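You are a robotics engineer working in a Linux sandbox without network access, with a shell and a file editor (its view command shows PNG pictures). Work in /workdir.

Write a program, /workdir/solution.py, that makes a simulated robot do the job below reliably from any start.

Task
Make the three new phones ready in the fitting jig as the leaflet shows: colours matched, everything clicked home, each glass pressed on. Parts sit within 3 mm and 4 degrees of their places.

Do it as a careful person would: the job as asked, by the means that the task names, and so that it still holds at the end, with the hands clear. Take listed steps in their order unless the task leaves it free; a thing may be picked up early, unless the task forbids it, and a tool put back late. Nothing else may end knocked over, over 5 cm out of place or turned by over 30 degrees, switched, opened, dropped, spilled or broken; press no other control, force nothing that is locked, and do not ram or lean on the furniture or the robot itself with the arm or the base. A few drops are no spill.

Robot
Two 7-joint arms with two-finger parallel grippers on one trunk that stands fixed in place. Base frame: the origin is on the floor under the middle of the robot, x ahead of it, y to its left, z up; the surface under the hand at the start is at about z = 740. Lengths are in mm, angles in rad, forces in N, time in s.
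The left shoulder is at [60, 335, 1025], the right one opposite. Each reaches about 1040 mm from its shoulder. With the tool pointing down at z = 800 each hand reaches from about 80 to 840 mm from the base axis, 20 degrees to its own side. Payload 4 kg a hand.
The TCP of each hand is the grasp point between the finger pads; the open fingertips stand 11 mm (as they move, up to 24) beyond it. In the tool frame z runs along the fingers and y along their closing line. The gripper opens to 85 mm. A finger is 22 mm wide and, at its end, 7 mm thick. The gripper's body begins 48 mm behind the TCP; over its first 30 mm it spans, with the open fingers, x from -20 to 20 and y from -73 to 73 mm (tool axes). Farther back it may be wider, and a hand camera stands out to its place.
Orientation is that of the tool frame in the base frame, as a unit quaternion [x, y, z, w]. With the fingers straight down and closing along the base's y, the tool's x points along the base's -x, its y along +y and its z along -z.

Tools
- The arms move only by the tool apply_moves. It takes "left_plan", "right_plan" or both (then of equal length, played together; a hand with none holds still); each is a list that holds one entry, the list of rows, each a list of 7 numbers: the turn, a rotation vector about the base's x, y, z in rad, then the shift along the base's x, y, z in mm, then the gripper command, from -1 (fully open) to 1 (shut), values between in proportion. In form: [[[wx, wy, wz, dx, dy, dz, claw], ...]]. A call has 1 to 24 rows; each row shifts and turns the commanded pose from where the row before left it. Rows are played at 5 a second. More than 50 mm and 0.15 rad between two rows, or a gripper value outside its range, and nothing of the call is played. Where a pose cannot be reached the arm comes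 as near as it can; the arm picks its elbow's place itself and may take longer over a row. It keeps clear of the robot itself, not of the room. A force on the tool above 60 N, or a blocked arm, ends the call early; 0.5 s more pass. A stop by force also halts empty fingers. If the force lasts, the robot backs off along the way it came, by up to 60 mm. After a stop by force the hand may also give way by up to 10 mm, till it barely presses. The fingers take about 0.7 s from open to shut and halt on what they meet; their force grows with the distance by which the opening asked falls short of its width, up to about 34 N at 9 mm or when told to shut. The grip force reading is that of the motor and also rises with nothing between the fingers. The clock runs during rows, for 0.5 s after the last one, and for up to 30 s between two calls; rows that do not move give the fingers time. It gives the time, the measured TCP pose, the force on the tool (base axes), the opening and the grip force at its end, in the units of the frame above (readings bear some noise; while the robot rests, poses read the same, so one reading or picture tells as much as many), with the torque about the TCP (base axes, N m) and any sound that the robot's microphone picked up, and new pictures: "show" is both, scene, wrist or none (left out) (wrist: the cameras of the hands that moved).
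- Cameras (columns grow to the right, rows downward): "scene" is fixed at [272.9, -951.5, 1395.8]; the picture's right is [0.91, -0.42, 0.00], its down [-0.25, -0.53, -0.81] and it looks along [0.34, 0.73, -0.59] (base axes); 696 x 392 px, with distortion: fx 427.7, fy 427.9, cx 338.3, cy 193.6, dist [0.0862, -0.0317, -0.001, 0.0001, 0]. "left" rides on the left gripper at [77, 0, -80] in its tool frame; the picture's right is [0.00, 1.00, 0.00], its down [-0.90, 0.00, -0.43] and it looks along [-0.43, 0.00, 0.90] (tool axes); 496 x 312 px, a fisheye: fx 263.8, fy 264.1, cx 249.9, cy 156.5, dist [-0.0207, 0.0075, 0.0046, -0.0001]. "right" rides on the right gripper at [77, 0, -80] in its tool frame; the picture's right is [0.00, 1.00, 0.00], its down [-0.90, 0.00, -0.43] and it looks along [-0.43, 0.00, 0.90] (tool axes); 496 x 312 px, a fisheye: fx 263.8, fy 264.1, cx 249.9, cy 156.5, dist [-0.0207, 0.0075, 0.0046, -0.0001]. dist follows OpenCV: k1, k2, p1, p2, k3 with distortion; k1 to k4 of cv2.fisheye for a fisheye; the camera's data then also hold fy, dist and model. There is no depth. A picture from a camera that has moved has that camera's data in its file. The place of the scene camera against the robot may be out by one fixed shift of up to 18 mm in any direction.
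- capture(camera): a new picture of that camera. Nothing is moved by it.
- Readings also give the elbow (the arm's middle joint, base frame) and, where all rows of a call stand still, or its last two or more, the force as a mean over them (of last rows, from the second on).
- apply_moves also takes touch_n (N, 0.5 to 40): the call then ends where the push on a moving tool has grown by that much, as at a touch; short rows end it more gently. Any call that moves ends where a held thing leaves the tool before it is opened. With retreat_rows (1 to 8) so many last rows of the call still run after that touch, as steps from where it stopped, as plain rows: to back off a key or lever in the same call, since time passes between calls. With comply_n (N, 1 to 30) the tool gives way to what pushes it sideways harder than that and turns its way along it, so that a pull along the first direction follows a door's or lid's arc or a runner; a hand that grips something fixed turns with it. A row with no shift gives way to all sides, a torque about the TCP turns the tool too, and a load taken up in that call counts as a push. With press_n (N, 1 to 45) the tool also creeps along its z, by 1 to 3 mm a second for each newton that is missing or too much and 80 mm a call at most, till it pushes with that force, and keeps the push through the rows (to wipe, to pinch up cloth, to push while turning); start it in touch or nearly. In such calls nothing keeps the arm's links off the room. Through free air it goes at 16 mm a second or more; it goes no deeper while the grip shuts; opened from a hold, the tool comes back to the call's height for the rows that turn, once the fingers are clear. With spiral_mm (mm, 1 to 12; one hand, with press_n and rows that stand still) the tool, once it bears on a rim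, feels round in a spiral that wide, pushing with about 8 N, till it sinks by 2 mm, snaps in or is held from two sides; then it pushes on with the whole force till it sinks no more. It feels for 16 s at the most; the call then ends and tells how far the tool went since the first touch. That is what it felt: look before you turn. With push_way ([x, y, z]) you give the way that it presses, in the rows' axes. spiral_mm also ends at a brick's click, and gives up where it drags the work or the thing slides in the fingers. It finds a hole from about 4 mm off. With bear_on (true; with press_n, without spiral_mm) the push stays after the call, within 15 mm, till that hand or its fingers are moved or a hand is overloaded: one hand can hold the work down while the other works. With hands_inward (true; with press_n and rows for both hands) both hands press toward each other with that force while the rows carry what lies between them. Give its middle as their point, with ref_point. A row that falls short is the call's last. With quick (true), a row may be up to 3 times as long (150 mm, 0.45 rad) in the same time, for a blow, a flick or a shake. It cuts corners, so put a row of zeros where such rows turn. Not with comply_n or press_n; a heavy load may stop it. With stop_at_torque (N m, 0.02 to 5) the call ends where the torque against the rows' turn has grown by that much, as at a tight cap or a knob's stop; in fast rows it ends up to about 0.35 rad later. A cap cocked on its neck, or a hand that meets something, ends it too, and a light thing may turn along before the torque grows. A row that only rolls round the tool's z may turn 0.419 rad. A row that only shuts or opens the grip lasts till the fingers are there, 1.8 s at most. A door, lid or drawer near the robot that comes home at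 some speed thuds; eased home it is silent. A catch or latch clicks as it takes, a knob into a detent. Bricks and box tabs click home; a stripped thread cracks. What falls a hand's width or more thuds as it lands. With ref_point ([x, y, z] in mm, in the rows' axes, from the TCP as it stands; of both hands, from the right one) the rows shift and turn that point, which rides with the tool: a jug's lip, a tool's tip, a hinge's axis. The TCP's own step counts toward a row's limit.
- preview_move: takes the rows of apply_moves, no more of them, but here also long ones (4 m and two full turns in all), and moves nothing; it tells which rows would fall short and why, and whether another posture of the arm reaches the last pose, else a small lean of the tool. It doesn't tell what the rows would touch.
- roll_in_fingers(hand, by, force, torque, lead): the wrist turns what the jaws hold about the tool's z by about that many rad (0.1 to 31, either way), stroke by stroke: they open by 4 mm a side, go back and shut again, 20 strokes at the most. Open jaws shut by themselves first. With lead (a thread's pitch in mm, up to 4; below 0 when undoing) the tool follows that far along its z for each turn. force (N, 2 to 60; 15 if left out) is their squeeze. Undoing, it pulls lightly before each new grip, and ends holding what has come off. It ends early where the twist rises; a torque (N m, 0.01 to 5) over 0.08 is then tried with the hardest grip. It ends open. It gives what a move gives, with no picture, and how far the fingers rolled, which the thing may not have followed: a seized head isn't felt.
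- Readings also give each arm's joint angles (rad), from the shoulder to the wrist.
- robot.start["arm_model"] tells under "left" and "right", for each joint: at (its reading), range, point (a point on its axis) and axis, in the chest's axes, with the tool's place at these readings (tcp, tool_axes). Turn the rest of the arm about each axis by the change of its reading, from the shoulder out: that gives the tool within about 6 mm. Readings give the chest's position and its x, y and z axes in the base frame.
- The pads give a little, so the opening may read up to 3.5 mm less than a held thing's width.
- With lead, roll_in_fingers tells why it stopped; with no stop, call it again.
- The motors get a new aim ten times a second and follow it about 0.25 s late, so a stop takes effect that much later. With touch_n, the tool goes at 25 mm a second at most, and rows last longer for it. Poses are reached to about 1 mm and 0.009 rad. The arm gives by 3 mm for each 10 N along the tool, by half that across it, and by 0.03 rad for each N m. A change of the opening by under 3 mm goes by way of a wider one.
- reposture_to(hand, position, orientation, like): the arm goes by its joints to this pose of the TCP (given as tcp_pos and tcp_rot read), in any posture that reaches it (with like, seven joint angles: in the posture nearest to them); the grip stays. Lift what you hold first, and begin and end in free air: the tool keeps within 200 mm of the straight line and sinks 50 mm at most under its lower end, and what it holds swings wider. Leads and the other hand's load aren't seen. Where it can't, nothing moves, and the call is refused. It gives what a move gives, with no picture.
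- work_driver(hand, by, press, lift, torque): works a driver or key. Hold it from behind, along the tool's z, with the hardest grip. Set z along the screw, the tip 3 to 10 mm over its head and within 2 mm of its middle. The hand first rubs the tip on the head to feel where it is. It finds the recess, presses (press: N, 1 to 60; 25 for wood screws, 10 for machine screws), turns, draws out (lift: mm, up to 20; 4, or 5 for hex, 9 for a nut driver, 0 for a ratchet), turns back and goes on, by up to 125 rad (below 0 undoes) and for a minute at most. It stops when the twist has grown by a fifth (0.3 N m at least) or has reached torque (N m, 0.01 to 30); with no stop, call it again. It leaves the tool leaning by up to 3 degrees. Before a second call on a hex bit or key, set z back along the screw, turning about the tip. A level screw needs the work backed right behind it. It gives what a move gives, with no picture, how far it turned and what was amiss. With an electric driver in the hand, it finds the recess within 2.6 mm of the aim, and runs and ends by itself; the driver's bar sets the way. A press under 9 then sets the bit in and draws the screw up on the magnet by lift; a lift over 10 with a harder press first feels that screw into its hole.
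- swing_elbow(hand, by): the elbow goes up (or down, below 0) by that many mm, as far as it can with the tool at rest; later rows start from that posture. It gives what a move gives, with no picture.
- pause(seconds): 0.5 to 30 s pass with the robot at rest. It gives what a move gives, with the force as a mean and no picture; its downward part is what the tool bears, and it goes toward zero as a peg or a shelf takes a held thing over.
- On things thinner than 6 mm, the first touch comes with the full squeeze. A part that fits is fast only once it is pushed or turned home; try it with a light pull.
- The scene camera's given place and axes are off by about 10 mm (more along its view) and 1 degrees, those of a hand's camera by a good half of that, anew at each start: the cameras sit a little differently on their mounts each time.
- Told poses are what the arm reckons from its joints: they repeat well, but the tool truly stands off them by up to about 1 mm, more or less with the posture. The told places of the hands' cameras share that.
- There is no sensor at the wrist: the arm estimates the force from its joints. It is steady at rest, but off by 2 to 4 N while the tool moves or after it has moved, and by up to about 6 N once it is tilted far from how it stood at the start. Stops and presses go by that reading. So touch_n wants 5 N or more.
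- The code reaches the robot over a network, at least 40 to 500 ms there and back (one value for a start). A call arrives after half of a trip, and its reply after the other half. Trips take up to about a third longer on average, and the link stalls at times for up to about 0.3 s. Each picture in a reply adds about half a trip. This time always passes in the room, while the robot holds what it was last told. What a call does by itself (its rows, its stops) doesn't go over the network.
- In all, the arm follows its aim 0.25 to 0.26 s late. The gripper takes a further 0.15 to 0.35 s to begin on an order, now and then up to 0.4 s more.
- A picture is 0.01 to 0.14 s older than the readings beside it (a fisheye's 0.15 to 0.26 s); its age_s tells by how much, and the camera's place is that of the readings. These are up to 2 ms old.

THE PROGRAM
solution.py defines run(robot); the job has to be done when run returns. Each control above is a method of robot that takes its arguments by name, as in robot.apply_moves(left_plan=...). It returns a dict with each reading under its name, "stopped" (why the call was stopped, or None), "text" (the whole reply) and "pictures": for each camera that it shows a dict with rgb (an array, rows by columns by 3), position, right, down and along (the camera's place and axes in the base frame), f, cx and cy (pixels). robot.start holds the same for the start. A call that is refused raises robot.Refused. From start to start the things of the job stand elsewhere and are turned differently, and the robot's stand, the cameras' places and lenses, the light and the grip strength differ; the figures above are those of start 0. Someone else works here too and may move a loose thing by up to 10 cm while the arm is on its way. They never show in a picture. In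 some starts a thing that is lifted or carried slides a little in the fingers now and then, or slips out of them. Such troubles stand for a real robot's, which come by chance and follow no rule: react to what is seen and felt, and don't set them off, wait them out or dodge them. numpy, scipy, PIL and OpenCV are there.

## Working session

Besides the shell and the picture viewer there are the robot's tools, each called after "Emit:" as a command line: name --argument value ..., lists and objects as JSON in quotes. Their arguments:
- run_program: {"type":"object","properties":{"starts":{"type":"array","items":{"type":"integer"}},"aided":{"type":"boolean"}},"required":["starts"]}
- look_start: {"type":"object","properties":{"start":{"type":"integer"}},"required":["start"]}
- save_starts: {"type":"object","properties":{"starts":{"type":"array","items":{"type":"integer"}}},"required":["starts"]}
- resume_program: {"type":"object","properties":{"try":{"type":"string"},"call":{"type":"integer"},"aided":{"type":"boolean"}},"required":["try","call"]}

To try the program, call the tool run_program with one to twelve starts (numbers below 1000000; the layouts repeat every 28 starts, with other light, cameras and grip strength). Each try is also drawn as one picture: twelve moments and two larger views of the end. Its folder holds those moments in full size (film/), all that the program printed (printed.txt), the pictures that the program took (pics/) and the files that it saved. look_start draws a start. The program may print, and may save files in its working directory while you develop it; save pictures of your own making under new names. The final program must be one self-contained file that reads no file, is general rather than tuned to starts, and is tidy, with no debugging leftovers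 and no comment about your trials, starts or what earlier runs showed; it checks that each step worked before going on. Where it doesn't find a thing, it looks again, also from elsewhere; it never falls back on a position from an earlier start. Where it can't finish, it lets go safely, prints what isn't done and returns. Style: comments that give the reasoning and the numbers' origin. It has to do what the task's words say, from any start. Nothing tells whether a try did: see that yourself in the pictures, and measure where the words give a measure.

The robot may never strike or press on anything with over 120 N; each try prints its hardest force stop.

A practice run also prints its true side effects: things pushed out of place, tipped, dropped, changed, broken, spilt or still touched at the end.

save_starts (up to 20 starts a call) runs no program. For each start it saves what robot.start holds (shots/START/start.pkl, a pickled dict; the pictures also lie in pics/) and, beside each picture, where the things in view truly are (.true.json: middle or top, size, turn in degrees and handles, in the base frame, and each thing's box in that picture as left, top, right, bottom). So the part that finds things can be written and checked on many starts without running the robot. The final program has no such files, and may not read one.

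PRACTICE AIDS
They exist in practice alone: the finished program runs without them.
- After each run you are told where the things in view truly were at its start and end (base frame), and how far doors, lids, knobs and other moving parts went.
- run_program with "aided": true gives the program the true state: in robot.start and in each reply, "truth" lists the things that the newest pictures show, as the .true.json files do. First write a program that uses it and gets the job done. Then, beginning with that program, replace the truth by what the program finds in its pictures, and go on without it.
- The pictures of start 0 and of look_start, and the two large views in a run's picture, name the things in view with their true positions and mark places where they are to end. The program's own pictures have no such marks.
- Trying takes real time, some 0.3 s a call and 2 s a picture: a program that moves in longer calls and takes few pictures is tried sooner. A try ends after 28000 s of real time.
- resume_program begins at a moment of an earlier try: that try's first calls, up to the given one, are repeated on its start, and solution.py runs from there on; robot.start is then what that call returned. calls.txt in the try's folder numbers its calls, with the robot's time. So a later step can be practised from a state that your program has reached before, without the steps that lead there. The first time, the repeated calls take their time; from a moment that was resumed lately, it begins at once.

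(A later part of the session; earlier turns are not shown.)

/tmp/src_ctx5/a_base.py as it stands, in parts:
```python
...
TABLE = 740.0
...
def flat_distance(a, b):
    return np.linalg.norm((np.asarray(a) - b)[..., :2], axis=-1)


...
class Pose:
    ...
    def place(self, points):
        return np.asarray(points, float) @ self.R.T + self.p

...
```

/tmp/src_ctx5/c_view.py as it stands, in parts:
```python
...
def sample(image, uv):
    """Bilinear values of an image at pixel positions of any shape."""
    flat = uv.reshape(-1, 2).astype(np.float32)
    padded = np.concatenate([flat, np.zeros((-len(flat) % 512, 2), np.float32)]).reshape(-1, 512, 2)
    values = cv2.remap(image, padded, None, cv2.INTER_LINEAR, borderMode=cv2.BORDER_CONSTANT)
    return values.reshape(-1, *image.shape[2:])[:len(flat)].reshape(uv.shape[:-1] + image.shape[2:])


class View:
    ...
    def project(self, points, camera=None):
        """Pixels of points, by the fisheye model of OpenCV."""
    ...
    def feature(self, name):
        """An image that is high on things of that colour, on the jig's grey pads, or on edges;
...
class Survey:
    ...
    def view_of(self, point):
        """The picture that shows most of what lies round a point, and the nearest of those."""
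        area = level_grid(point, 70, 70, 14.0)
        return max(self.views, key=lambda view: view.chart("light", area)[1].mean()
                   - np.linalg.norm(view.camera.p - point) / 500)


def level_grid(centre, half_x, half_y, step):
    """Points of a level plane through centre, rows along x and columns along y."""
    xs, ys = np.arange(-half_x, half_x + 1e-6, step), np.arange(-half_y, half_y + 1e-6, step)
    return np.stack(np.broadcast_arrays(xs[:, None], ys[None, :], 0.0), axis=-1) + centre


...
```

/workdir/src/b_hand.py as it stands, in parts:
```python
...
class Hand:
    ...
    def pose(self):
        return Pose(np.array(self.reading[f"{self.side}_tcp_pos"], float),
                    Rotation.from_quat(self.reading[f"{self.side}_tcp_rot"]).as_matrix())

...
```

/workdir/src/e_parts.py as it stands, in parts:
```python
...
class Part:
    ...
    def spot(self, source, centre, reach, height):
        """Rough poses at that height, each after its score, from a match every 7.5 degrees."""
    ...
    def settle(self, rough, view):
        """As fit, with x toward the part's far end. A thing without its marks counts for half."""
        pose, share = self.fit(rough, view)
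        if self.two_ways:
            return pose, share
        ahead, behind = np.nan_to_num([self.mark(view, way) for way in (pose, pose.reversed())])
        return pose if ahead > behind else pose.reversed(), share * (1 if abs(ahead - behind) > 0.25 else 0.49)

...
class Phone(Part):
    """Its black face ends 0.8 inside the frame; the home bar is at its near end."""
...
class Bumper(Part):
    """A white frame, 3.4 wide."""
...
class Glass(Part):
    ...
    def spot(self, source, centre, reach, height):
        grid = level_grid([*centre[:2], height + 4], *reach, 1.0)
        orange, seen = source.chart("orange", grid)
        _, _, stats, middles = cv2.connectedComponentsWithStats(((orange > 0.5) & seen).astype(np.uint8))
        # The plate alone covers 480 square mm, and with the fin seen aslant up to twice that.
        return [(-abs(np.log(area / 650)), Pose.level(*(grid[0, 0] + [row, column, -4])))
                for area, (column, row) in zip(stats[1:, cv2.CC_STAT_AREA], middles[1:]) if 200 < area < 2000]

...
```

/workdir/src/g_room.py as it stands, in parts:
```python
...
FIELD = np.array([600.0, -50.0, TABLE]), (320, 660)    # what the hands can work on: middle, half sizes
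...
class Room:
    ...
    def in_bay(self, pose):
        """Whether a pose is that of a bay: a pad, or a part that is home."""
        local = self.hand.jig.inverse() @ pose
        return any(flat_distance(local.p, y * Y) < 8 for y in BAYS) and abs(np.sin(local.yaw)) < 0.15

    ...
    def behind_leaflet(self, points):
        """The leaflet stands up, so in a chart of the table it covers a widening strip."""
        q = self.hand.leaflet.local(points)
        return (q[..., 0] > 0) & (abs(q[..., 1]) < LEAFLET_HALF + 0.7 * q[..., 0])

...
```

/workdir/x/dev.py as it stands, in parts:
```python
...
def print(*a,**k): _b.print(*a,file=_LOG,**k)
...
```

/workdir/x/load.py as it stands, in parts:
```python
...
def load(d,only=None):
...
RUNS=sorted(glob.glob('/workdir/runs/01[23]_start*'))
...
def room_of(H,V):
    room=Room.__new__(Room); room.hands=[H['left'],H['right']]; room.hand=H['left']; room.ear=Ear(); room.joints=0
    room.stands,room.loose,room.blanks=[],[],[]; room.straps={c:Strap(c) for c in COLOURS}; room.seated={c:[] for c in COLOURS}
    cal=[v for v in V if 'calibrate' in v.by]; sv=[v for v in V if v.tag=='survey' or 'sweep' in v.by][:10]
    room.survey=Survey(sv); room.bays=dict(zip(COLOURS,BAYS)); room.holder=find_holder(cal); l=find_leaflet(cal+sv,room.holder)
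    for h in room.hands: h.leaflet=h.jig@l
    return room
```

```bash
cd /workdir; cat > t15.py <<'E'
# survey candidates for phones/bumpers against truth
exec(open('x/load.py').read())
import pickle
part={'p':Phone(),'b':Bumper()}[sys.argv[1]]; name={'p':'compact phone','b':'front bumper'}[sys.argv[1]]
for d in (RUNS+sorted(glob.glob('runs/021_*')))[int(sys.argv[2])::2]:
    H,V=load(d); room=room_of(H,V); T=[t for v in room.survey.views for t in v.truth if t['name']==name]
    found=[hit for height in {TABLE,TABLE+part.rest} for hit in part.spot(room.survey,*FIELD,height)]
    roughs=[(s,r) for s,r in sorted(found,key=lambda h:-h[0]) if not room.behind_leaflet(r.p)]
    out=[]
    for s,r in roughs[:14]:
        v=room.survey.view_of(r.p); pose,share=part.settle(r,v)
        if share<0.3 or room.in_bay(pose): continue
        e=min(flat_distance(t['centre'],pose.p) for t in T)
        inner=np.exp(np.median(sample(v.feature('light'),v.project(pose.place(level_grid([0,0,8],50,20,5.0))))))
        out.append((share,f"{'T' if e<6 else 'F'}{share:.2f}/{s:.1f}/{inner:.2f}/z{pose.p[2]-740:.0f}",pose))
    keep=[]
    for o in sorted(out,key=lambda o:-o[0]):
        if all(flat_distance(o[2].p,k[2].p)>20 for k in keep): keep.append(o)
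    print(d[-11:],' '.join(k[1] for k in keep[:6]),flush=True)
E
(python3 t15.py p 0 > /tmp/a0 & python3 t15.py p 1 > /tmp/a1; wait); sort /tmp/a0 /tmp/a1
```

```text
012_start28 T1.00/0.9/0.22/z11 T0.99/1.1/0.16/z11 T0.99/1.0/0.13/z11 F0.59/0.7/0.20/z30 F0.49/0.8/0.52/z0 F0.49/0.6/0.48/z-0
013_start29 T0.99/1.0/0.16/z11 T0.90/1.0/0.20/z11 T0.90/0.8/0.18/z11 F0.83/0.7/0.47/z0 F0.49/0.7/0.40/z21 F0.49/0.6/0.20/z11
013_start31 T0.99/1.1/0.17/z11 T0.99/0.8/0.22/z11 T0.96/1.3/0.15/z11 F0.50/0.6/0.43/z0 F0.49/0.6/0.17/z11 F0.47/0.6/0.48/z0
013_start32 T1.00/1.0/0.16/z11 T0.99/1.0/0.18/z11 T0.97/1.0/0.20/z11 F0.50/0.6/0.46/z-0 F0.49/0.6/0.46/z0
013_start34 T1.00/0.9/0.15/z11 T0.96/1.2/0.17/z11 T0.49/1.0/0.17/z11 F0.49/0.6/0.55/z0 F0.48/0.6/0.53/z-0 F0.46/0.7/0.55/z0
013_start36 T1.00/1.0/0.18/z11 T0.99/1.0/0.14/z11 T0.92/1.1/0.17/z11 F0.49/0.7/0.45/z0
013_start38 T0.99/0.8/0.17/z11 T0.96/1.0/0.16/z11 T0.96/0.9/0.17/z11 F0.55/0.6/0.20/z11 F0.49/0.7/0.50/z0 F0.49/0.7/0.16/z11
013_start43 T1.00/1.0/0.22/z11 T0.99/0.9/0.20/z11 T0.99/1.2/0.16/z11 F0.49/0.8/0.48/z0 F0.49/0.6/0.43/z21 F0.44/0.6/0.56/z0
013_start45 T1.00/1.2/0.16/z11 T1.00/0.9/0.17/z11 T0.99/1.1/0.20/z11 F0.49/0.7/0.47/z0 F0.42/0.6/0.44/z0
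013_start46 T1.00/1.0/0.21/z11 T0.94/0.7/0.24/z11 T0.93/0.9/0.21/z11 F0.49/0.7/0.49/z-0 F0.49/0.6/0.46/z0 F0.49/0.6/0.41/z-0
013_start47 T1.00/1.0/0.18/z11 T0.99/0.9/0.17/z11 T0.96/0.9/0.16/z11 F0.49/0.6/0.40/z21 F0.43/0.7/0.50/z0 F0.43/0.6/0.47/z0
021_start57 T1.00/0.9/0.19/z11 T0.99/0.8/0.22/z11 T0.93/1.0/0.21/z11 F0.88/0.7/0.44/z-0 F0.48/0.8/0.48/z0
021_start59 T1.00/0.8/0.16/z11 T0.99/1.1/0.15/z11 T0.89/1.3/0.12/z11 F0.49/0.6/0.48/z0 F0.49/0.6/0.42/z-0 F0.42/0.8/0.11/z0
021_start60 T0.99/0.9/0.18/z11 T0.97/0.8/0.16/z11 T0.84/0.9/0.19/z11 F0.50/0.6/0.50/z-0 F0.49/0.6/0.41/z0 F0.31/0.6/0.17/z22
021_start61 T1.00/1.2/0.16/z11 T0.99/0.8/0.19/z11 T0.96/1.1/0.17/z11 F0.48/0.8/0.44/z0 F0.43/0.7/0.37/z0
021_start62 T1.00/1.0/0.18/z11 T0.99/1.2/0.17/z11 T0.99/1.1/0.14/z11 F0.49/0.6/0.50/z0 F0.48/0.6/0.46/z0
021_start64 T1.00/1.0/0.15/z11 T0.99/1.0/0.16/z11 T0.98/1.2/0.18/z11 F0.50/0.6/0.45/z-0 F0.49/0.7/0.47/z-0
021_start66 T1.00/0.9/0.22/z11 T0.99/0.7/0.17/z11 T0.96/0.9/0.19/z11 F0.62/0.6/0.20/z26 F0.49/0.7/0.57/z-0 F0.49/0.6/0.49/z-0
021_start68 T0.99/1.1/0.19/z11 T0.97/0.9/0.23/z11 T0.91/1.2/0.17/z11 F0.44/0.8/0.42/z0 F0.41/0.7/0.45/z0
021_start72 T0.99/1.0/0.18/z11 T0.99/0.8/0.21/z11 T0.96/1.0/0.21/z11 F0.74/0.6/0.22/z14 F0.48/0.8/0.45/z0 F0.32/0.6/0.17/z20
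021_start73 T0.99/1.4/0.12/z11 T0.48/0.9/0.18/z11 F0.48/0.7/0.53/z0 T0.48/1.1/0.19/z11 F0.41/0.7/0.52/z0
021_start74 T0.98/1.0/0.18/z11 T0.98/0.9/0.18/z11 T0.96/0.8/0.15/z11 F0.49/0.7/0.51/z-0 F0.49/0.6/0.47/z-0 F0.49/0.6/0.52/z0
021_start75 T0.99/0.9/0.19/z11 T0.98/1.0/0.20/z11 T0.97/1.1/0.16/z11 F0.49/0.7/0.54/z0 F0.32/0.7/0.19/z29
```

```bash
cd /workdir && wc -l src/*.py && cat src/a_base.py src/b_hand.py
```

```text
   130 src/a_base.py
   282 src/b_hand.py
   253 src/c_view.py
   126 src/d_jig.py
   250 src/e_parts.py
   181 src/f_buttons.py
   221 src/g_room.py
   254 src/h_flat.py
   360 src/i_straps.py
    88 src/j_job.py
  2145 total
"""Make three phones ready in the fitting jig, in the order of the leaflet.

The leaflet's steps: cases into the bays of their colour (eyelet away from the
robot), phones into the cases, bumpers onto the phones, glasses into the bumpers,
and each strap's button into the eyelet of the case of its colour.

Everything is found with the hand cameras, whose mounts are first calibrated on
the jig. Each part is looked at right before it is gripped, again in the fingers
before it is set down, and once more after it has been let go.

Lengths are in mm, angles in rad, forces in N. Sizes of things were measured in
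close pictures and by touch; those of the robot come from its description.
"""
from dataclasses import dataclass, replace
from functools import cache, cached_property
from itertools import permutations, product

import cv2
import numpy as np
from scipy.spatial.transform import Rotation

TABLE = 740.0
X, Y, Z = np.eye(3)


class Setback(Exception):
    """A step did not work out; the caller looks again and tries anew."""


# ---------------------------------------------------------------- geometry

def unit(v):
    return v / np.maximum(np.linalg.norm(v, axis=-1, keepdims=True), 1e-9)


def turn(vector):
    return Rotation.from_rotvec(vector).as_matrix()


def wrap(angle):
    return (angle + np.pi) % (2 * np.pi) - np.pi


def ramp(value, zero, one):
    return np.clip((value - zero) / (one - zero), 0, 1).astype(np.float32)


def heading(angle):
    return np.array([np.cos(angle), np.sin(angle), 0.0])


def swing(a, b):
    """The shortest rotation vector that takes direction a to direction b."""
    axis = np.cross(a, b)
    return unit(axis) * np.arctan2(np.linalg.norm(axis), a @ b)


def angle_between(a, b):
    return float(np.linalg.norm(swing(a, b)))


def flat_distance(a, b):
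    return np.linalg.norm((np.asarray(a) - b)[..., :2], axis=-1)


@dataclass
class Pose:
    """A frame: its origin p and its axes, the columns of R. Both may be arrays of many."""
    p: np.ndarray
    R: np.ndarray

    @staticmethod
    def level(x, y, z, yaw=0.0):
        return Pose(np.array([x, y, z], float), turn(Z * yaw))

    def __matmul__(self, other):
        return Pose((self.R @ other.p[..., None])[..., 0] + self.p, self.R @ other.R)

    def __getitem__(self, index):
        return Pose(self.p[index], self.R[index])

    def place(self, points):
        return np.asarray(points, float) @ self.R.T + self.p

    def local(self, points):
        return (np.asarray(points, float) - self.p) @ self.R

    def inverse(self):
        return Pose(-self.p @ self.R, self.R.T)

    def shifted(self, by):
        return Pose(self.p + by, self.R)

    def raised(self, by):
        return self.shifted(Z * by)

    def varied(self, six):
        """Shifted (mm) and turned (mrad) along its own axes."""
        return self @ Pose(np.asarray(six[:3], float), turn(np.asarray(six[3:6]) / 1000))

    def reversed(self):
        return Pose(self.p, self.R @ turn(Z * np.pi))

    @property
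    def yaw(self):
        return float(np.arctan2(self.R[1, 0], self.R[0, 0]))

    @property
    def tilt(self):
        return angle_between(Z, self.R[:, 2])


def rounded_outline(length, width, radius, step):
    """Points about `step` apart round a rounded rectangle, and their outward normals."""
    a, b = length / 2 - radius, width / 2 - radius
    points, normals = [], []
    for k, corner in enumerate([(a, b), (-a, b), (-a, -b), (a, -b)]):
        corner = np.array([*corner, 0.0])
        count = max(1, round(radius * np.pi / 2 / step))
        for t in (np.arange(count) + 0.5) / count:
            normals.append(heading((k + t) * np.pi / 2))
            points.append(corner + radius * normals[-1])
        side = 2 * (b if k % 2 else a)
        count = round(side / step)
        for t in (np.arange(count) + 0.5) / max(count, 1):
            normals.append(heading((k + 1) * np.pi / 2))
            points.append(corner + radius * normals[-1] + t * side * heading((k + 2) * np.pi / 2))
    return np.array(points), np.array(normals)


# ---------------------------------------------------------------- the hands

DOWN = np.diag([-1.0, 1.0, -1.0])      # fingers down, closing along y, camera toward the robot
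CAMERA_IN_TOOL = np.array([77.0, 0.0, -80.0])
OPEN = 85.0
REST = np.zeros(6)                     # a row that stands still
FINGER_HALF = 11.0
# Link lengths, from the joint axes in the arm's model. Stretched, the first two make 735;
# the arm stops a little before that, and its force estimate needs a bent elbow.
UPPER_ARM, FOREARM, WRIST_TO_TCP = 421.0, 314.5, 309.5
WRIST_SPAN = (300.0, 712.0)
WRIST_BEND = 1.95                      # the sixth joint ends at 2.04
LEAFLET_HALF, LEAFLET_LEAN = 210.0, 0.54    # half its width; how far it leans back per mm up
WRIST_ROLL = 3.35                      # the last joint ends at 3.05; the elbow's swing adds to it


def tip_reach(opening):
    """How far the fingertips stand beyond the TCP; they swing out as they shut."""
    return float(np.interp(opening, [0, 14, 28, 40, 50, 62, 75, 85],
                           [23.9, 24.2, 23.6, 22.4, 20.8, 18.2, 14.6, 11.0]))


@cache
def hand_hull(opening):
    """Points round the fingers, the gripper's body, the wrist and the camera, in the tool frame."""
    inner, tip = opening / 2, tip_reach(opening)
    corners = [(x, y, z) for x in np.linspace(-FINGER_HALF, FINGER_HALF, 7)
               for y, z in ((inner, tip), (inner + 3.5, tip), (inner + 7, tip), (inner + 14, tip - 12))]
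    corners += [(x * end, y, z) for end in (1, -1)
                for x, y, z in ((18, inner + 32, tip - 45), (20, 73, -48), (40, 73, -80), (48, 48, -130), (50, 50, -220))]
    corners += [(98, 25, -65), (65, 25, -60)]
    return np.array([(x, y * side, z) for x, y, z in corners for side in (1, -1)], float)


@cache
def hand_sweep(opening, width):
    """The same for all the room that the fingers take up as they shut."""
    return np.concatenate([hand_hull(opening), hand_hull(width)])


def tool_axes(yaw, lean=(0.0, 0.0, 0.0)):
    return turn(lean) @ turn(Z * yaw) @ DOWN


def yaw_and_lean(axes):
    """The inverse of tool_axes."""
    lean = swing(-Z, axes[:, 2])
    upright = turn(-lean) @ axes @ DOWN
    return float(np.arctan2(upright[1, 0], upright[0, 0])), lean


class Ear:
    """Counts the joints that are made: a part snaps as it goes home, and pops if it comes off."""

    def __init__(self):
        self.joints = 0

    def note(self, reply):
        heard = "".join(line for line in reply["text"].splitlines() if line.startswith("heard"))
        self.joints += heard.count("snap") - heard.count("pop")
        return reply


class Hand:
    """One arm. It keeps the commanded pose, since every row counts on from that."""

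    def __init__(self, robot, side, ear):
        self.robot, self.side, self.ear = robot, side, ear
        self.sign = 1 if side == "left" else -1
        self.shoulder = np.array([60.0, 335.0 * self.sign, 1025.0])
        self.reading = robot.start
        self.mount = np.zeros(6)       # the camera's offset from its told place, mm and mrad
        self.white = None              # the table's colour as this camera shows it
        self.leaflet = None            # the middle of the leaflet's foot, once that is known
        self.jig = None                # the jig as this arm reckons it; its own errors cancel
        self.opening = OPEN
        self.load = None               # what the fingers hold
        self.resync()

    # -- readings

    @property
    def pose(self):
        return Pose(np.array(self.reading[f"{self.side}_tcp_pos"], float),
                    Rotation.from_quat(self.reading[f"{self.side}_tcp_rot"]).as_matrix())

    @property
    def width(self):
        return float(self.reading[f"{self.side}_gripper_width"])

    def resync(self):
        """Take the measured pose for the commanded one; true in free air only."""
        self.aim = self.pose
        last_joint = self.reading[f"{self.side}_joint angles"][6]
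        rough = self.bearing(self.aim.p) + self.sign * (np.pi - last_joint)
        self.yaw = rough + wrap(yaw_and_lean(self.aim.R)[0] - rough)    # whole turns included

    def look(self):
        return View(self.ear.note(self.robot.capture(camera=self.side))["pictures"][self.side], self)

    # -- what the arm can reach

    def bearing(self, point):
        return float(np.arctan2(*(point - self.shoulder)[1::-1]))

    def wrist(self, pose):
        """Shoulder-to-wrist distance, wrist bend and wrist roll with the elbow up."""
        axis = pose.R[..., 2]
        span = pose.p - WRIST_TO_TCP * axis - self.shoulder
        length = np.linalg.norm(span, axis=-1, keepdims=True)
        along = (UPPER_ARM ** 2 - FOREARM ** 2 + length ** 2) / (2 * length)
        up = unit(Z - span * span[..., 2:] / length ** 2)
        forearm = unit(span - span / length * along - up * np.sqrt(np.maximum(UPPER_ARM ** 2 - along ** 2, 0)))
        hinge = (np.cross(forearm, axis)[..., None, :] @ pose.R)[..., 0, :]
        bend = np.arccos(np.clip((forearm * axis).sum(-1), -1, 1))
        return length[..., 0], bend, np.arctan2(-self.sign * hinge[..., 0], -hinge[..., 1])

    def strain(self, pose):
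        """A cost that grows toward the arm's limits, and is endless out of its reach."""
        length, bend, roll = self.wrist(pose)
        # Near zero bend the wrist's joints line up and would have to spin round.
        fine = (WRIST_SPAN[0] < length) & (length < WRIST_SPAN[1]) & (0.3 < bend) & (bend < WRIST_BEND)
        cost = ramp(length, 690, 712) ** 2 + ramp(bend, 0.55, 0.3) ** 2 + 0.7 * ramp(abs(roll), 2.9, np.pi)
        return np.where(fine, 0.7 * cost, np.inf)

    def leaflet_gap(self, pose, opening):
        """The room left between the hand and the leaflet."""
        if self.leaflet is None:
            return np.inf
        x, y, z = self.leaflet.local(pose.place(hand_hull(opening))).T
        return np.maximum((LEAFLET_LEAN * z - x) / np.hypot(1, LEAFLET_LEAN), abs(y) - LEAFLET_HALF).min()

    def drawn_in(self, pose):
        """The pose, moved toward the shoulder till it is in reach and off the leaflet."""
        inward = -heading(self.bearing(pose.p))
        while ((self.wrist(pose)[0] > WRIST_SPAN[1] - 1 or self.leaflet_gap(pose, self.opening) < 10)
               and flat_distance(pose.p, self.shoulder) > 300):
            pose = pose.shifted(3 * inward)
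        return pose

    def leaning_out(self, pose):
        """The pose, leaning about the TCP as far as it takes to reach it."""
        about = np.cross(heading(self.bearing(pose.p)), Z)
        for _ in range(10):
            if self.wrist(pose)[0] > WRIST_SPAN[1] - 1:
                pose = Pose(pose.p, turn(0.03 * about) @ pose.R)
        return self.drawn_in(pose)

    def wound_yaw(self, pose):
        """The pose's yaw, with as many whole turns as keep the last joint in its range."""
        yaw = yaw_and_lean(pose.R)[0]
        middle = self.bearing(pose.p) + self.sign * np.pi
        middle += wrap(yaw + self.sign * self.wrist(pose)[2] - middle)
        return yaw if abs(yaw - middle) < WRIST_ROLL else middle + wrap(yaw - middle)

    def easy_yaw(self, point):
        """The yaw nearest to zero that leaves the last joint short of its end."""
        return self.sign * max(0.0, self.sign * self.bearing(point) + 0.15)

    # -- moves

    def play(self, rows, **options):
        """Play rows of (turn, shift) with the present opening, 24 to a call."""
        claw = 1 - 2 * self.opening / OPEN
        for first in range(0, len(rows), 24):
            plan = [[*map(float, row), claw] for row in rows[first:first + 24]]
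            self.reading = self.ear.note(self.robot.apply_moves(**{f"{self.side}_plan": [plan]}, **options))
            if self.reading["stopped"]:
                break
        return self.reading["stopped"]

    def way_to(self, goal, step, yaw=None):
        """Poses from the commanded one to goal, and the last one's yaw; yaw and lean change evenly."""
        near = self.yaw if yaw is None else yaw
        yaw = near + wrap(yaw_and_lean(goal.R)[0] - near)
        lean_from, lean_to = yaw_and_lean(self.aim.R)[1], yaw_and_lean(goal.R)[1]
        turning = np.hypot(yaw - self.yaw, np.linalg.norm(lean_to - lean_from))
        count = int(np.ceil(max(np.linalg.norm(goal.p - self.aim.p) / step, turning / 0.125, 1)))
        return [Pose(self.aim.p + t * (goal.p - self.aim.p),
                     tool_axes(self.yaw + t * (yaw - self.yaw), lean_from + t * (lean_to - lean_from)))
                for t in np.arange(1, count + 1) / count], yaw

    def rows_to(self, goal, step, yaw=None):
        poses, self.yaw = self.way_to(goal, step, yaw)
        rows = [[*Rotation.from_matrix(after.R @ before.R.T).as_rotvec(), *(after.p - before.p)]
                for before, after in zip([self.aim] + poses, poses)]
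        self.aim = goal
        return rows

    def glide(self, rows):
        """Play rows through free air, and check that the hand got there."""
        stopped = self.play(rows)
        miss = self.aim.inverse() @ self.pose
        self.resync()
        if stopped or np.linalg.norm(miss.p) > 5 or Rotation.from_matrix(miss.R).magnitude() > 0.04:
            raise Setback(f"the {self.side} hand fell short of its goal ({stopped})")

    def move(self, goal, step=45.0):
        """A short straight move."""
        self.glide(self.rows_to(goal, step) + [REST])

    def home_in(self, goal):
        """The same, and then once more to take up the 1 mm or so that the arm lags by."""
        self.move(goal, 20.0)
        self.move(goal)

    def travel(self, goal, height):
        """Up to `height` if the hand is lower, across while it turns, and down to the goal.

        The arm follows 0.25 s late, so it rests for a row at each corner.
        """
        rows, yaw = [], self.wound_yaw(goal)
        if self.aim.p[2] < height - 5:
            rows += self.rows_to(self.drawn_in(self.aim.raised(height - self.aim.p[2])), 30) + [REST]
        above = self.drawn_in(goal.raised(height - goal.p[2])) if goal.p[2] < height - 5 else goal
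        if min(self.leaflet_gap(pose, self.opening) for pose in self.way_to(above, 20, yaw)[0]) < 5:
            # Turning, the camera sweeps a circle of 100 mm; that is done well before the leaflet.
            for pose, its_yaw in ((self.aim, None), (above, yaw)):
                rows += self.rows_to(pose.shifted(X * min(self.leaflet.p[0] - 120 - pose.p[0], 0)), 45, its_yaw) + [REST]
        rows += self.rows_to(above, 45, yaw) + [REST]
        if above is not goal:
            rows += self.rows_to(goal, 30) + [REST]
        self.glide(rows)

    def set_opening(self, opening):
        self.opening = opening
        self.play([REST])
        return self.width

    def descend(self, goal, touch=6.0, step=1.5):
        """Creep to goal till something is touched. Gives how much of the way was left."""
        way = unit(goal.p - self.aim.p)
        if self.play(self.rows_to(goal, step), touch_n=touch):
            self.aim = goal.shifted(way * ((self.pose.p - goal.p) @ way))
        return float((goal.p - self.pose.p) @ way)

    def press(self, force, rows=5, **options):
        """Push down, then take the push off, lest the fingers jump as they open. Lift next.

        Pressing straight down, the arm also pushes outward with a third of the force, so it is
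        aimed inward by as much. It gives by 0.6 mm a newton.
        """
        way = unit(-Z - heading(self.bearing(self.pose.p)) / 3)
        self.play([REST] * rows, press_n=force, push_way=way.tolist(), **options)
        push = self.reading[f"{self.side}_wrist_force"][2]
        if push > 6:
            self.play([[0, 0, 0, *(-0.6 * (push - 3) * way / 3)]] * 3 + [REST])

    def lift(self, by):
        """Straight up from wherever a press or a stop has left the hand."""
        count = int(np.ceil(by / 15))
        rows = [[0, 0, 0, 0, 0, by / count]] * count + [REST]
        stopped = self.play(rows)
        if stopped and self.load is None:      # what both fingertips have pushed on counts as held
            stopped = self.play(rows)
        self.resync()
        if stopped:
            raise Setback(f"the {self.side} hand was stopped as it rose ({stopped})")

    def park(self):
        """Out to its own side, clear of the other arm's work."""
        spot = np.array([360.0, 520.0 * self.sign, 1000.0])
        if np.linalg.norm(self.aim.p - spot) > 10:
            self.travel(Pose(spot, tool_axes(self.easy_yaw(spot))), 900.0)

    def view_pose(self, target, height, back=0.3, aside=0.0, yaw=None):
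        """A pose with the camera `height` over target, and back * height short of it.

        With the fingers straight down the camera looks 0.44 rad ahead, and what lies
        between -0.15 and 0.6 rad is clear of the fingers. For far things the tool leans.
        """
        yaw = self.easy_yaw(target) if yaw is None else yaw
        outward = heading(self.bearing(target))
        for lean in (0.0, 0.08, 0.16, 0.24):
            camera = target + height * (Z - back * heading(yaw) + aside * heading(yaw + np.pi / 2) - lean * outward)
            axes = tool_axes(yaw, lean * np.cross(outward, Z))
            pose = Pose(camera - axes @ CAMERA_IN_TOOL, axes)
            if self.strain(pose) < np.inf:
                break
        return self.drawn_in(pose)
```

```bash
cd /workdir && cat src/c_view.py
```

```text
# ---------------------------------------------------------------- pictures

# Hue as a direction in the plane of log(red/green) and log(blue/green), with the table's
# colour at the origin: (middle, half the range), read off histograms of the pictures.
HUES = {"pink": (0.55, 0.45), "blue": (2.35, 0.40), "teal": (3.22, 0.26),
        "green": (3.85, 0.36), "orange": (5.7, 0.62)}
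COLOURS = ("pink", "blue", "green")


def sample(image, uv):
    """Bilinear values of an image at pixel positions of any shape."""
    flat = uv.reshape(-1, 2).astype(np.float32)
    padded = np.concatenate([flat, np.zeros((-len(flat) % 512, 2), np.float32)]).reshape(-1, 512, 2)
    values = cv2.remap(image, padded, None, cv2.INTER_LINEAR, borderMode=cv2.BORDER_CONSTANT)
    return values.reshape(-1, *image.shape[2:])[:len(flat)].reshape(uv.shape[:-1] + image.shape[2:])


class View:
    """A hand camera's picture, with the pose and the opening of the hand that took it."""

    def __init__(self, picture, hand):
        self.picture, self.hand = picture, hand
        self.tool, self.opening = hand.pose, hand.width
        u, _, v = np.linalg.svd(np.array([picture[k] for k in ("right", "down", "along")], float).T)
        self.told = Pose(np.array(picture["position"], float), u @ v)
        self.features, self.cameras = {}, {}

    @property
    def camera(self):
        key = self.hand.mount.tobytes()
        if key not in self.cameras:
            self.cameras = {key: self.told.varied(self.hand.mount)}
        return self.cameras[key]

    def project(self, points, camera=None):
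        """Pixels of points, by the fisheye model of OpenCV."""
        q = (camera or self.camera).local(points)
        off_axis = np.hypot(q[..., 0], q[..., 1]) + 1e-9
        theta = np.minimum(np.arctan2(off_axis, q[..., 2]), 1.5)
        lens = self.picture
        scale = theta * np.polyval([*lens["dist"][3::-1], 1.0], theta ** 2) / off_axis
        return q[..., :2] * scale[..., None] * [lens["f"], lens["fy"]] + [lens["cx"], lens["cy"]]

    @cached_property
    def clear(self):
        """1 where the picture shows the room, 0 on its border and on the hand's own fingers."""
        mask = np.zeros(self.picture["rgb"].shape[:2], np.float32)
        mask[3:-3, 3:-3] = 1
        inner, tip = self.opening / 2, tip_reach(self.opening)
        finger = [(12, inner - 1, tip + 1), (12, inner + 9, tip + 1), (12, inner + 17, tip - 10),
                  (14, inner + 20, tip - 40), (12, inner - 1, tip - 40)]
        links = [(18, max(inner - 6, 0), tip - 40), (18, inner + 28, tip - 39), (18, inner + 40, tip - 60),
                 (18, 66, -70), (18, max(inner - 30, 0), -70)]
        for solid, side in product((finger, links), (1, -1)):
            corners = [(x * end, y * side, z) for x, y, z in solid for end in (1, -1)]
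            hull = cv2.convexHull(self.project(self.tool.place(corners)).round().astype(np.int32))
            cv2.fillConvexPoly(mask, hull, 0.0)
        return mask

    @cached_property
    def rgb(self):
        """The picture with the table's colour as (1, 1, 1); the 4 tames the grain in the dark."""
        smooth = cv2.GaussianBlur(self.picture["rgb"].astype(np.float32), (0, 0), 0.6)
        return ((smooth + 4) / (self.hand.white + 4)).astype(np.float32)

    @cached_property
    def chroma(self):
        """Saturation and hue. Shade scales all three channels alike and so changes neither."""
        log = np.log(self.rgb)
        red, blue = log[..., 0] - log[..., 1], log[..., 2] - log[..., 1]
        return np.hypot(red, blue), np.arctan2(blue, red)

    def feature(self, name):
        """An image that is high on things of that colour, on the jig's grey pads, or on edges;
        "light" and "dark" are log brightness."""
        if name not in self.features:
            saturation, hue = self.chroma
            if name in HUES:
                middle, half = HUES[name]
                image = (ramp(saturation, 0.14, 0.34) * ramp(abs(wrap(hue - middle)), half + 0.1, half - 0.1)
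                         * ramp(self.rgb.max(2), 0.15, 0.25))
            elif name == "pad":
                image = 1 - ramp(saturation, 0.2, 0.8)
            elif name == "edges":
                log = cv2.GaussianBlur(np.log(self.rgb), (0, 0), 0.8)
                slope = np.linalg.norm(np.dstack([cv2.Sobel(log, -1, *order) / 8 for order in ((1, 0), (0, 1))]), axis=2)
                image = np.tanh(slope / (4 * np.median(slope[self.clear > 0]) + 0.01))
            else:
                image = np.log(self.rgb.mean(2)) * {"light": 1, "dark": -1}[name]
            self.features[name] = image
        return self.features[name]

    def chart(self, name, points):
        """A feature at points in the room, and whether the camera has a fair view of them."""
        uv, eye = self.project(points), self.camera.p
        steep = flat_distance(points, eye) < 1.6 * (eye[2] - points[..., 2])
        return sample(self.feature(name), uv), steep & (sample(self.clear, uv) > 0.99)

    def table_colour(self):
        """The commonest colour of the picture: a median, drawn to the pixels of like hue."""
        pixels = self.picture["rgb"][self.clear > 0] + 4.0
        white = np.median(pixels, axis=0)
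        for limit in (0.3, 0.15, 0.08):
            white = np.median(pixels[np.ptp(np.log(pixels / white), axis=1) < limit], axis=0)
        return white - 4


class Survey:
    """Several pictures as one: each point is taken from the nearest camera that sees it."""

    def __init__(self, views):
        self.views = views

    def chart(self, name, points):
        values, seen = map(np.array, zip(*(view.chart(name, points) for view in self.views)))
        distances = np.array([np.linalg.norm(points - view.camera.p, axis=-1) for view in self.views])
        nearest = np.where(seen, distances, np.inf).argmin(0)
        return np.take_along_axis(values, nearest[None], 0)[0], seen.any(0)

    def view_of(self, point):
        """The picture that shows most of what lies round a point, and the nearest of those."""
        area = level_grid(point, 70, 70, 14.0)
        return max(self.views, key=lambda view: view.chart("light", area)[1].mean()
                   - np.linalg.norm(view.camera.p - point) / 500)


def level_grid(centre, half_x, half_y, step):
    """Points of a level plane through centre, rows along x and columns along y."""
    xs, ys = np.arange(-half_x, half_x + 1e-6, step), np.arange(-half_y, half_y + 1e-6, step)
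    return np.stack(np.broadcast_arrays(xs[:, None], ys[None, :], 0.0), axis=-1) + centre


# ---------------------------------------------------------------- fitting edges

@dataclass
class Edge:
    """Points along an edge of a thing, in its own frame; the normals point outward.

    The feature is high on the inner side, or, with `line`, only on the edge itself.
    """
    feature: str
    points: np.ndarray
    normals: np.ndarray
    tangents: np.ndarray = None        # level edges need none
    line: bool = False
    least: float = 0.25                # the smallest step of the feature that counts

    def __post_init__(self):
        if self.tangents is None:
            self.tangents = np.cross(Z, self.normals)

    def only(self, keep):
        return replace(self, points=self.points[keep], normals=self.normals[keep], tangents=self.tangents[keep])


def wall_edge(feature, points, normals, height, eye, **more):
    """An upright wall's silhouette: its foot where the eye sees the wall, else its rim."""
    hidden = ((eye - points) * normals).sum(1) < 0
    return Edge(feature, points + height * hidden[:, None] * Z, normals, **more)


def box_edge(feature, low, high, eye, step):
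    """A box's silhouette: the edges between a face that the eye sees and one that it doesn't."""
    ends, axes, found = np.array([low, high], float), np.eye(3), []
    for k, p, q in product(range(3), (0, 1), (0, 1)):
        i, j = (k + 1) % 3, (k + 2) % 3
        faces = (2 * p - 1) * axes[i], (2 * q - 1) * axes[j]
        corner = ends[p, i] * axes[i] + ends[q, j] * axes[j]
        if ((eye - corner) @ faces[0] > 0) != ((eye - corner) @ faces[1] > 0):
            found += [(corner + t * axes[k], unit(faces[0] + faces[1]), axes[k])
                      for t in np.arange(ends[0, k] + step, ends[1, k] - step / 2, step)]
    return Edge(feature, *np.array(found).transpose(1, 0, 2))


@dataclass
class Matches:
    """Points of an edge, and where a picture shows it across each of them."""
    view: View
    points: np.ndarray
    target: np.ndarray
    across: np.ndarray
    found: np.ndarray
    visible: np.ndarray

    def misses(self, pose, camera=None):
        return ((self.view.project(pose.place(self.points), camera) - self.target) * self.across).sum(1)


def match_edge(view, edge, pose, radius):
    """Search the picture across an edge, `radius` pixels each way from where it is expected."""
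    uv, ahead, outside = view.project(pose.place([edge.points, edge.points + 0.5 * edge.tangents,
                                                  edge.points + 0.5 * edge.normals]))
    along = unit(ahead - uv)
    across = along[:, ::-1] * [-1, 1]
    across *= np.sign(((outside - uv) * across).sum(1))[:, None]
    steps = np.arange(-radius - 3, radius + 3.1, 0.5)
    spots = (uv[:, None, None] + steps[:, None, None] * across[:, None, None]
             + np.array([-1.0, 0.0, 1.0])[:, None] * along[:, None, None])
    profile = sample(view.feature(edge.feature), spots).mean(2)
    clear = cv2.erode(sample(view.clear, spots[:, :, 1]), np.ones((1, 9))) > 0.99
    if edge.line:
        # Of two clear lines the nearer one wins, not the brighter one.
        rise = profile - np.maximum(np.roll(profile, 4, 1), np.roll(profile, -4, 1))
        strength = np.minimum(rise, 2.5 * edge.least) + 0.2 * edge.least * np.tanh(5 * rise)
    else:
        rise = np.roll(profile, 3, 1) - np.roll(profile, -3, 1)
        strength = np.minimum(rise, 4 * edge.least) + 0.1 * rise
    score = strength * clear * (abs(steps) <= radius) * (1 - 0.4 * (steps / radius) ** 2)
    rows, best = np.arange(len(uv)), score.argmax(1).clip(6, len(steps) - 7)
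    # The features are not linear in the light, so the edge's exact place is taken from the
    # colours themselves: the middle of their change from the inner side to the outer one.
    colours = sample(view.rgb, spots).mean(2)[rows[:, None], best[:, None] + np.arange(-5, 6)]
    if edge.line:
        grey = colours.mean(2)[:, 1:-1]
        weight = np.maximum(grey - np.maximum(grey[:, :1], grey[:, -1:]), 0)
    else:
        change = (colours[:, 2:] - colours[:, :-2]) * unit(colours[:, 8] - colours[:, 2])[:, None]
        weight = np.maximum(change.sum(2), 0) ** 2
    offset = steps[best] + (weight @ np.arange(-2, 2.1, 0.5)) / (weight.sum(1) + 1e-9)
    return Matches(view, edge.points, uv + offset[:, None] * across, across,
                   score[rows, best] > edge.least, clear[:, len(steps) // 2])


def robust_step(misses, spread, start, tolerance):
    """Parameters that make misses(parameters) small, drawn toward zero by their spread."""
    value, spread = np.array(start, float), np.asarray(spread, float)
    for _ in range(4):
        now = misses(value)
        slopes = np.stack([(misses(value + 0.1 * axis) - now) / 0.1 for axis in np.eye(len(value))], 1)
        weights = 1 / (1 + (now / tolerance) ** 2) ** 2
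        normal = slopes.T @ (slopes * weights[:, None]) + np.diag(spread ** -2)
        value -= np.linalg.solve(normal, slopes.T @ (weights * now) + value * spread ** -2)
    return value


def fit_edges(thing, guess, view, spread, radii=(10, 6, 3, 2)):
    """The pose near guess at which a thing's edges lie on those in the picture, and the share
    of their visible points that do. `spread` tells how far it may be off on each of its axes."""
    change = np.zeros(6)
    for radius in radii:
        now = guess.varied(change)
        matches = [match_edge(view, edge, now, radius) for edge in thing.edges(now.local(view.camera.p)) if len(edge.points)]

        def misses(six):
            pose = guess.varied(six)
            return np.concatenate([m.misses(pose)[m.found] for m in matches])

        change = robust_step(misses, spread, change, 0.5 * radius)
    visible = sum(m.visible.sum() for m in matches)
    total = sum(len(m.points) for m in matches)
    return guess.varied(change), (abs(misses(change)) < 1.0).sum() / max(visible, 0.5 * total)
```

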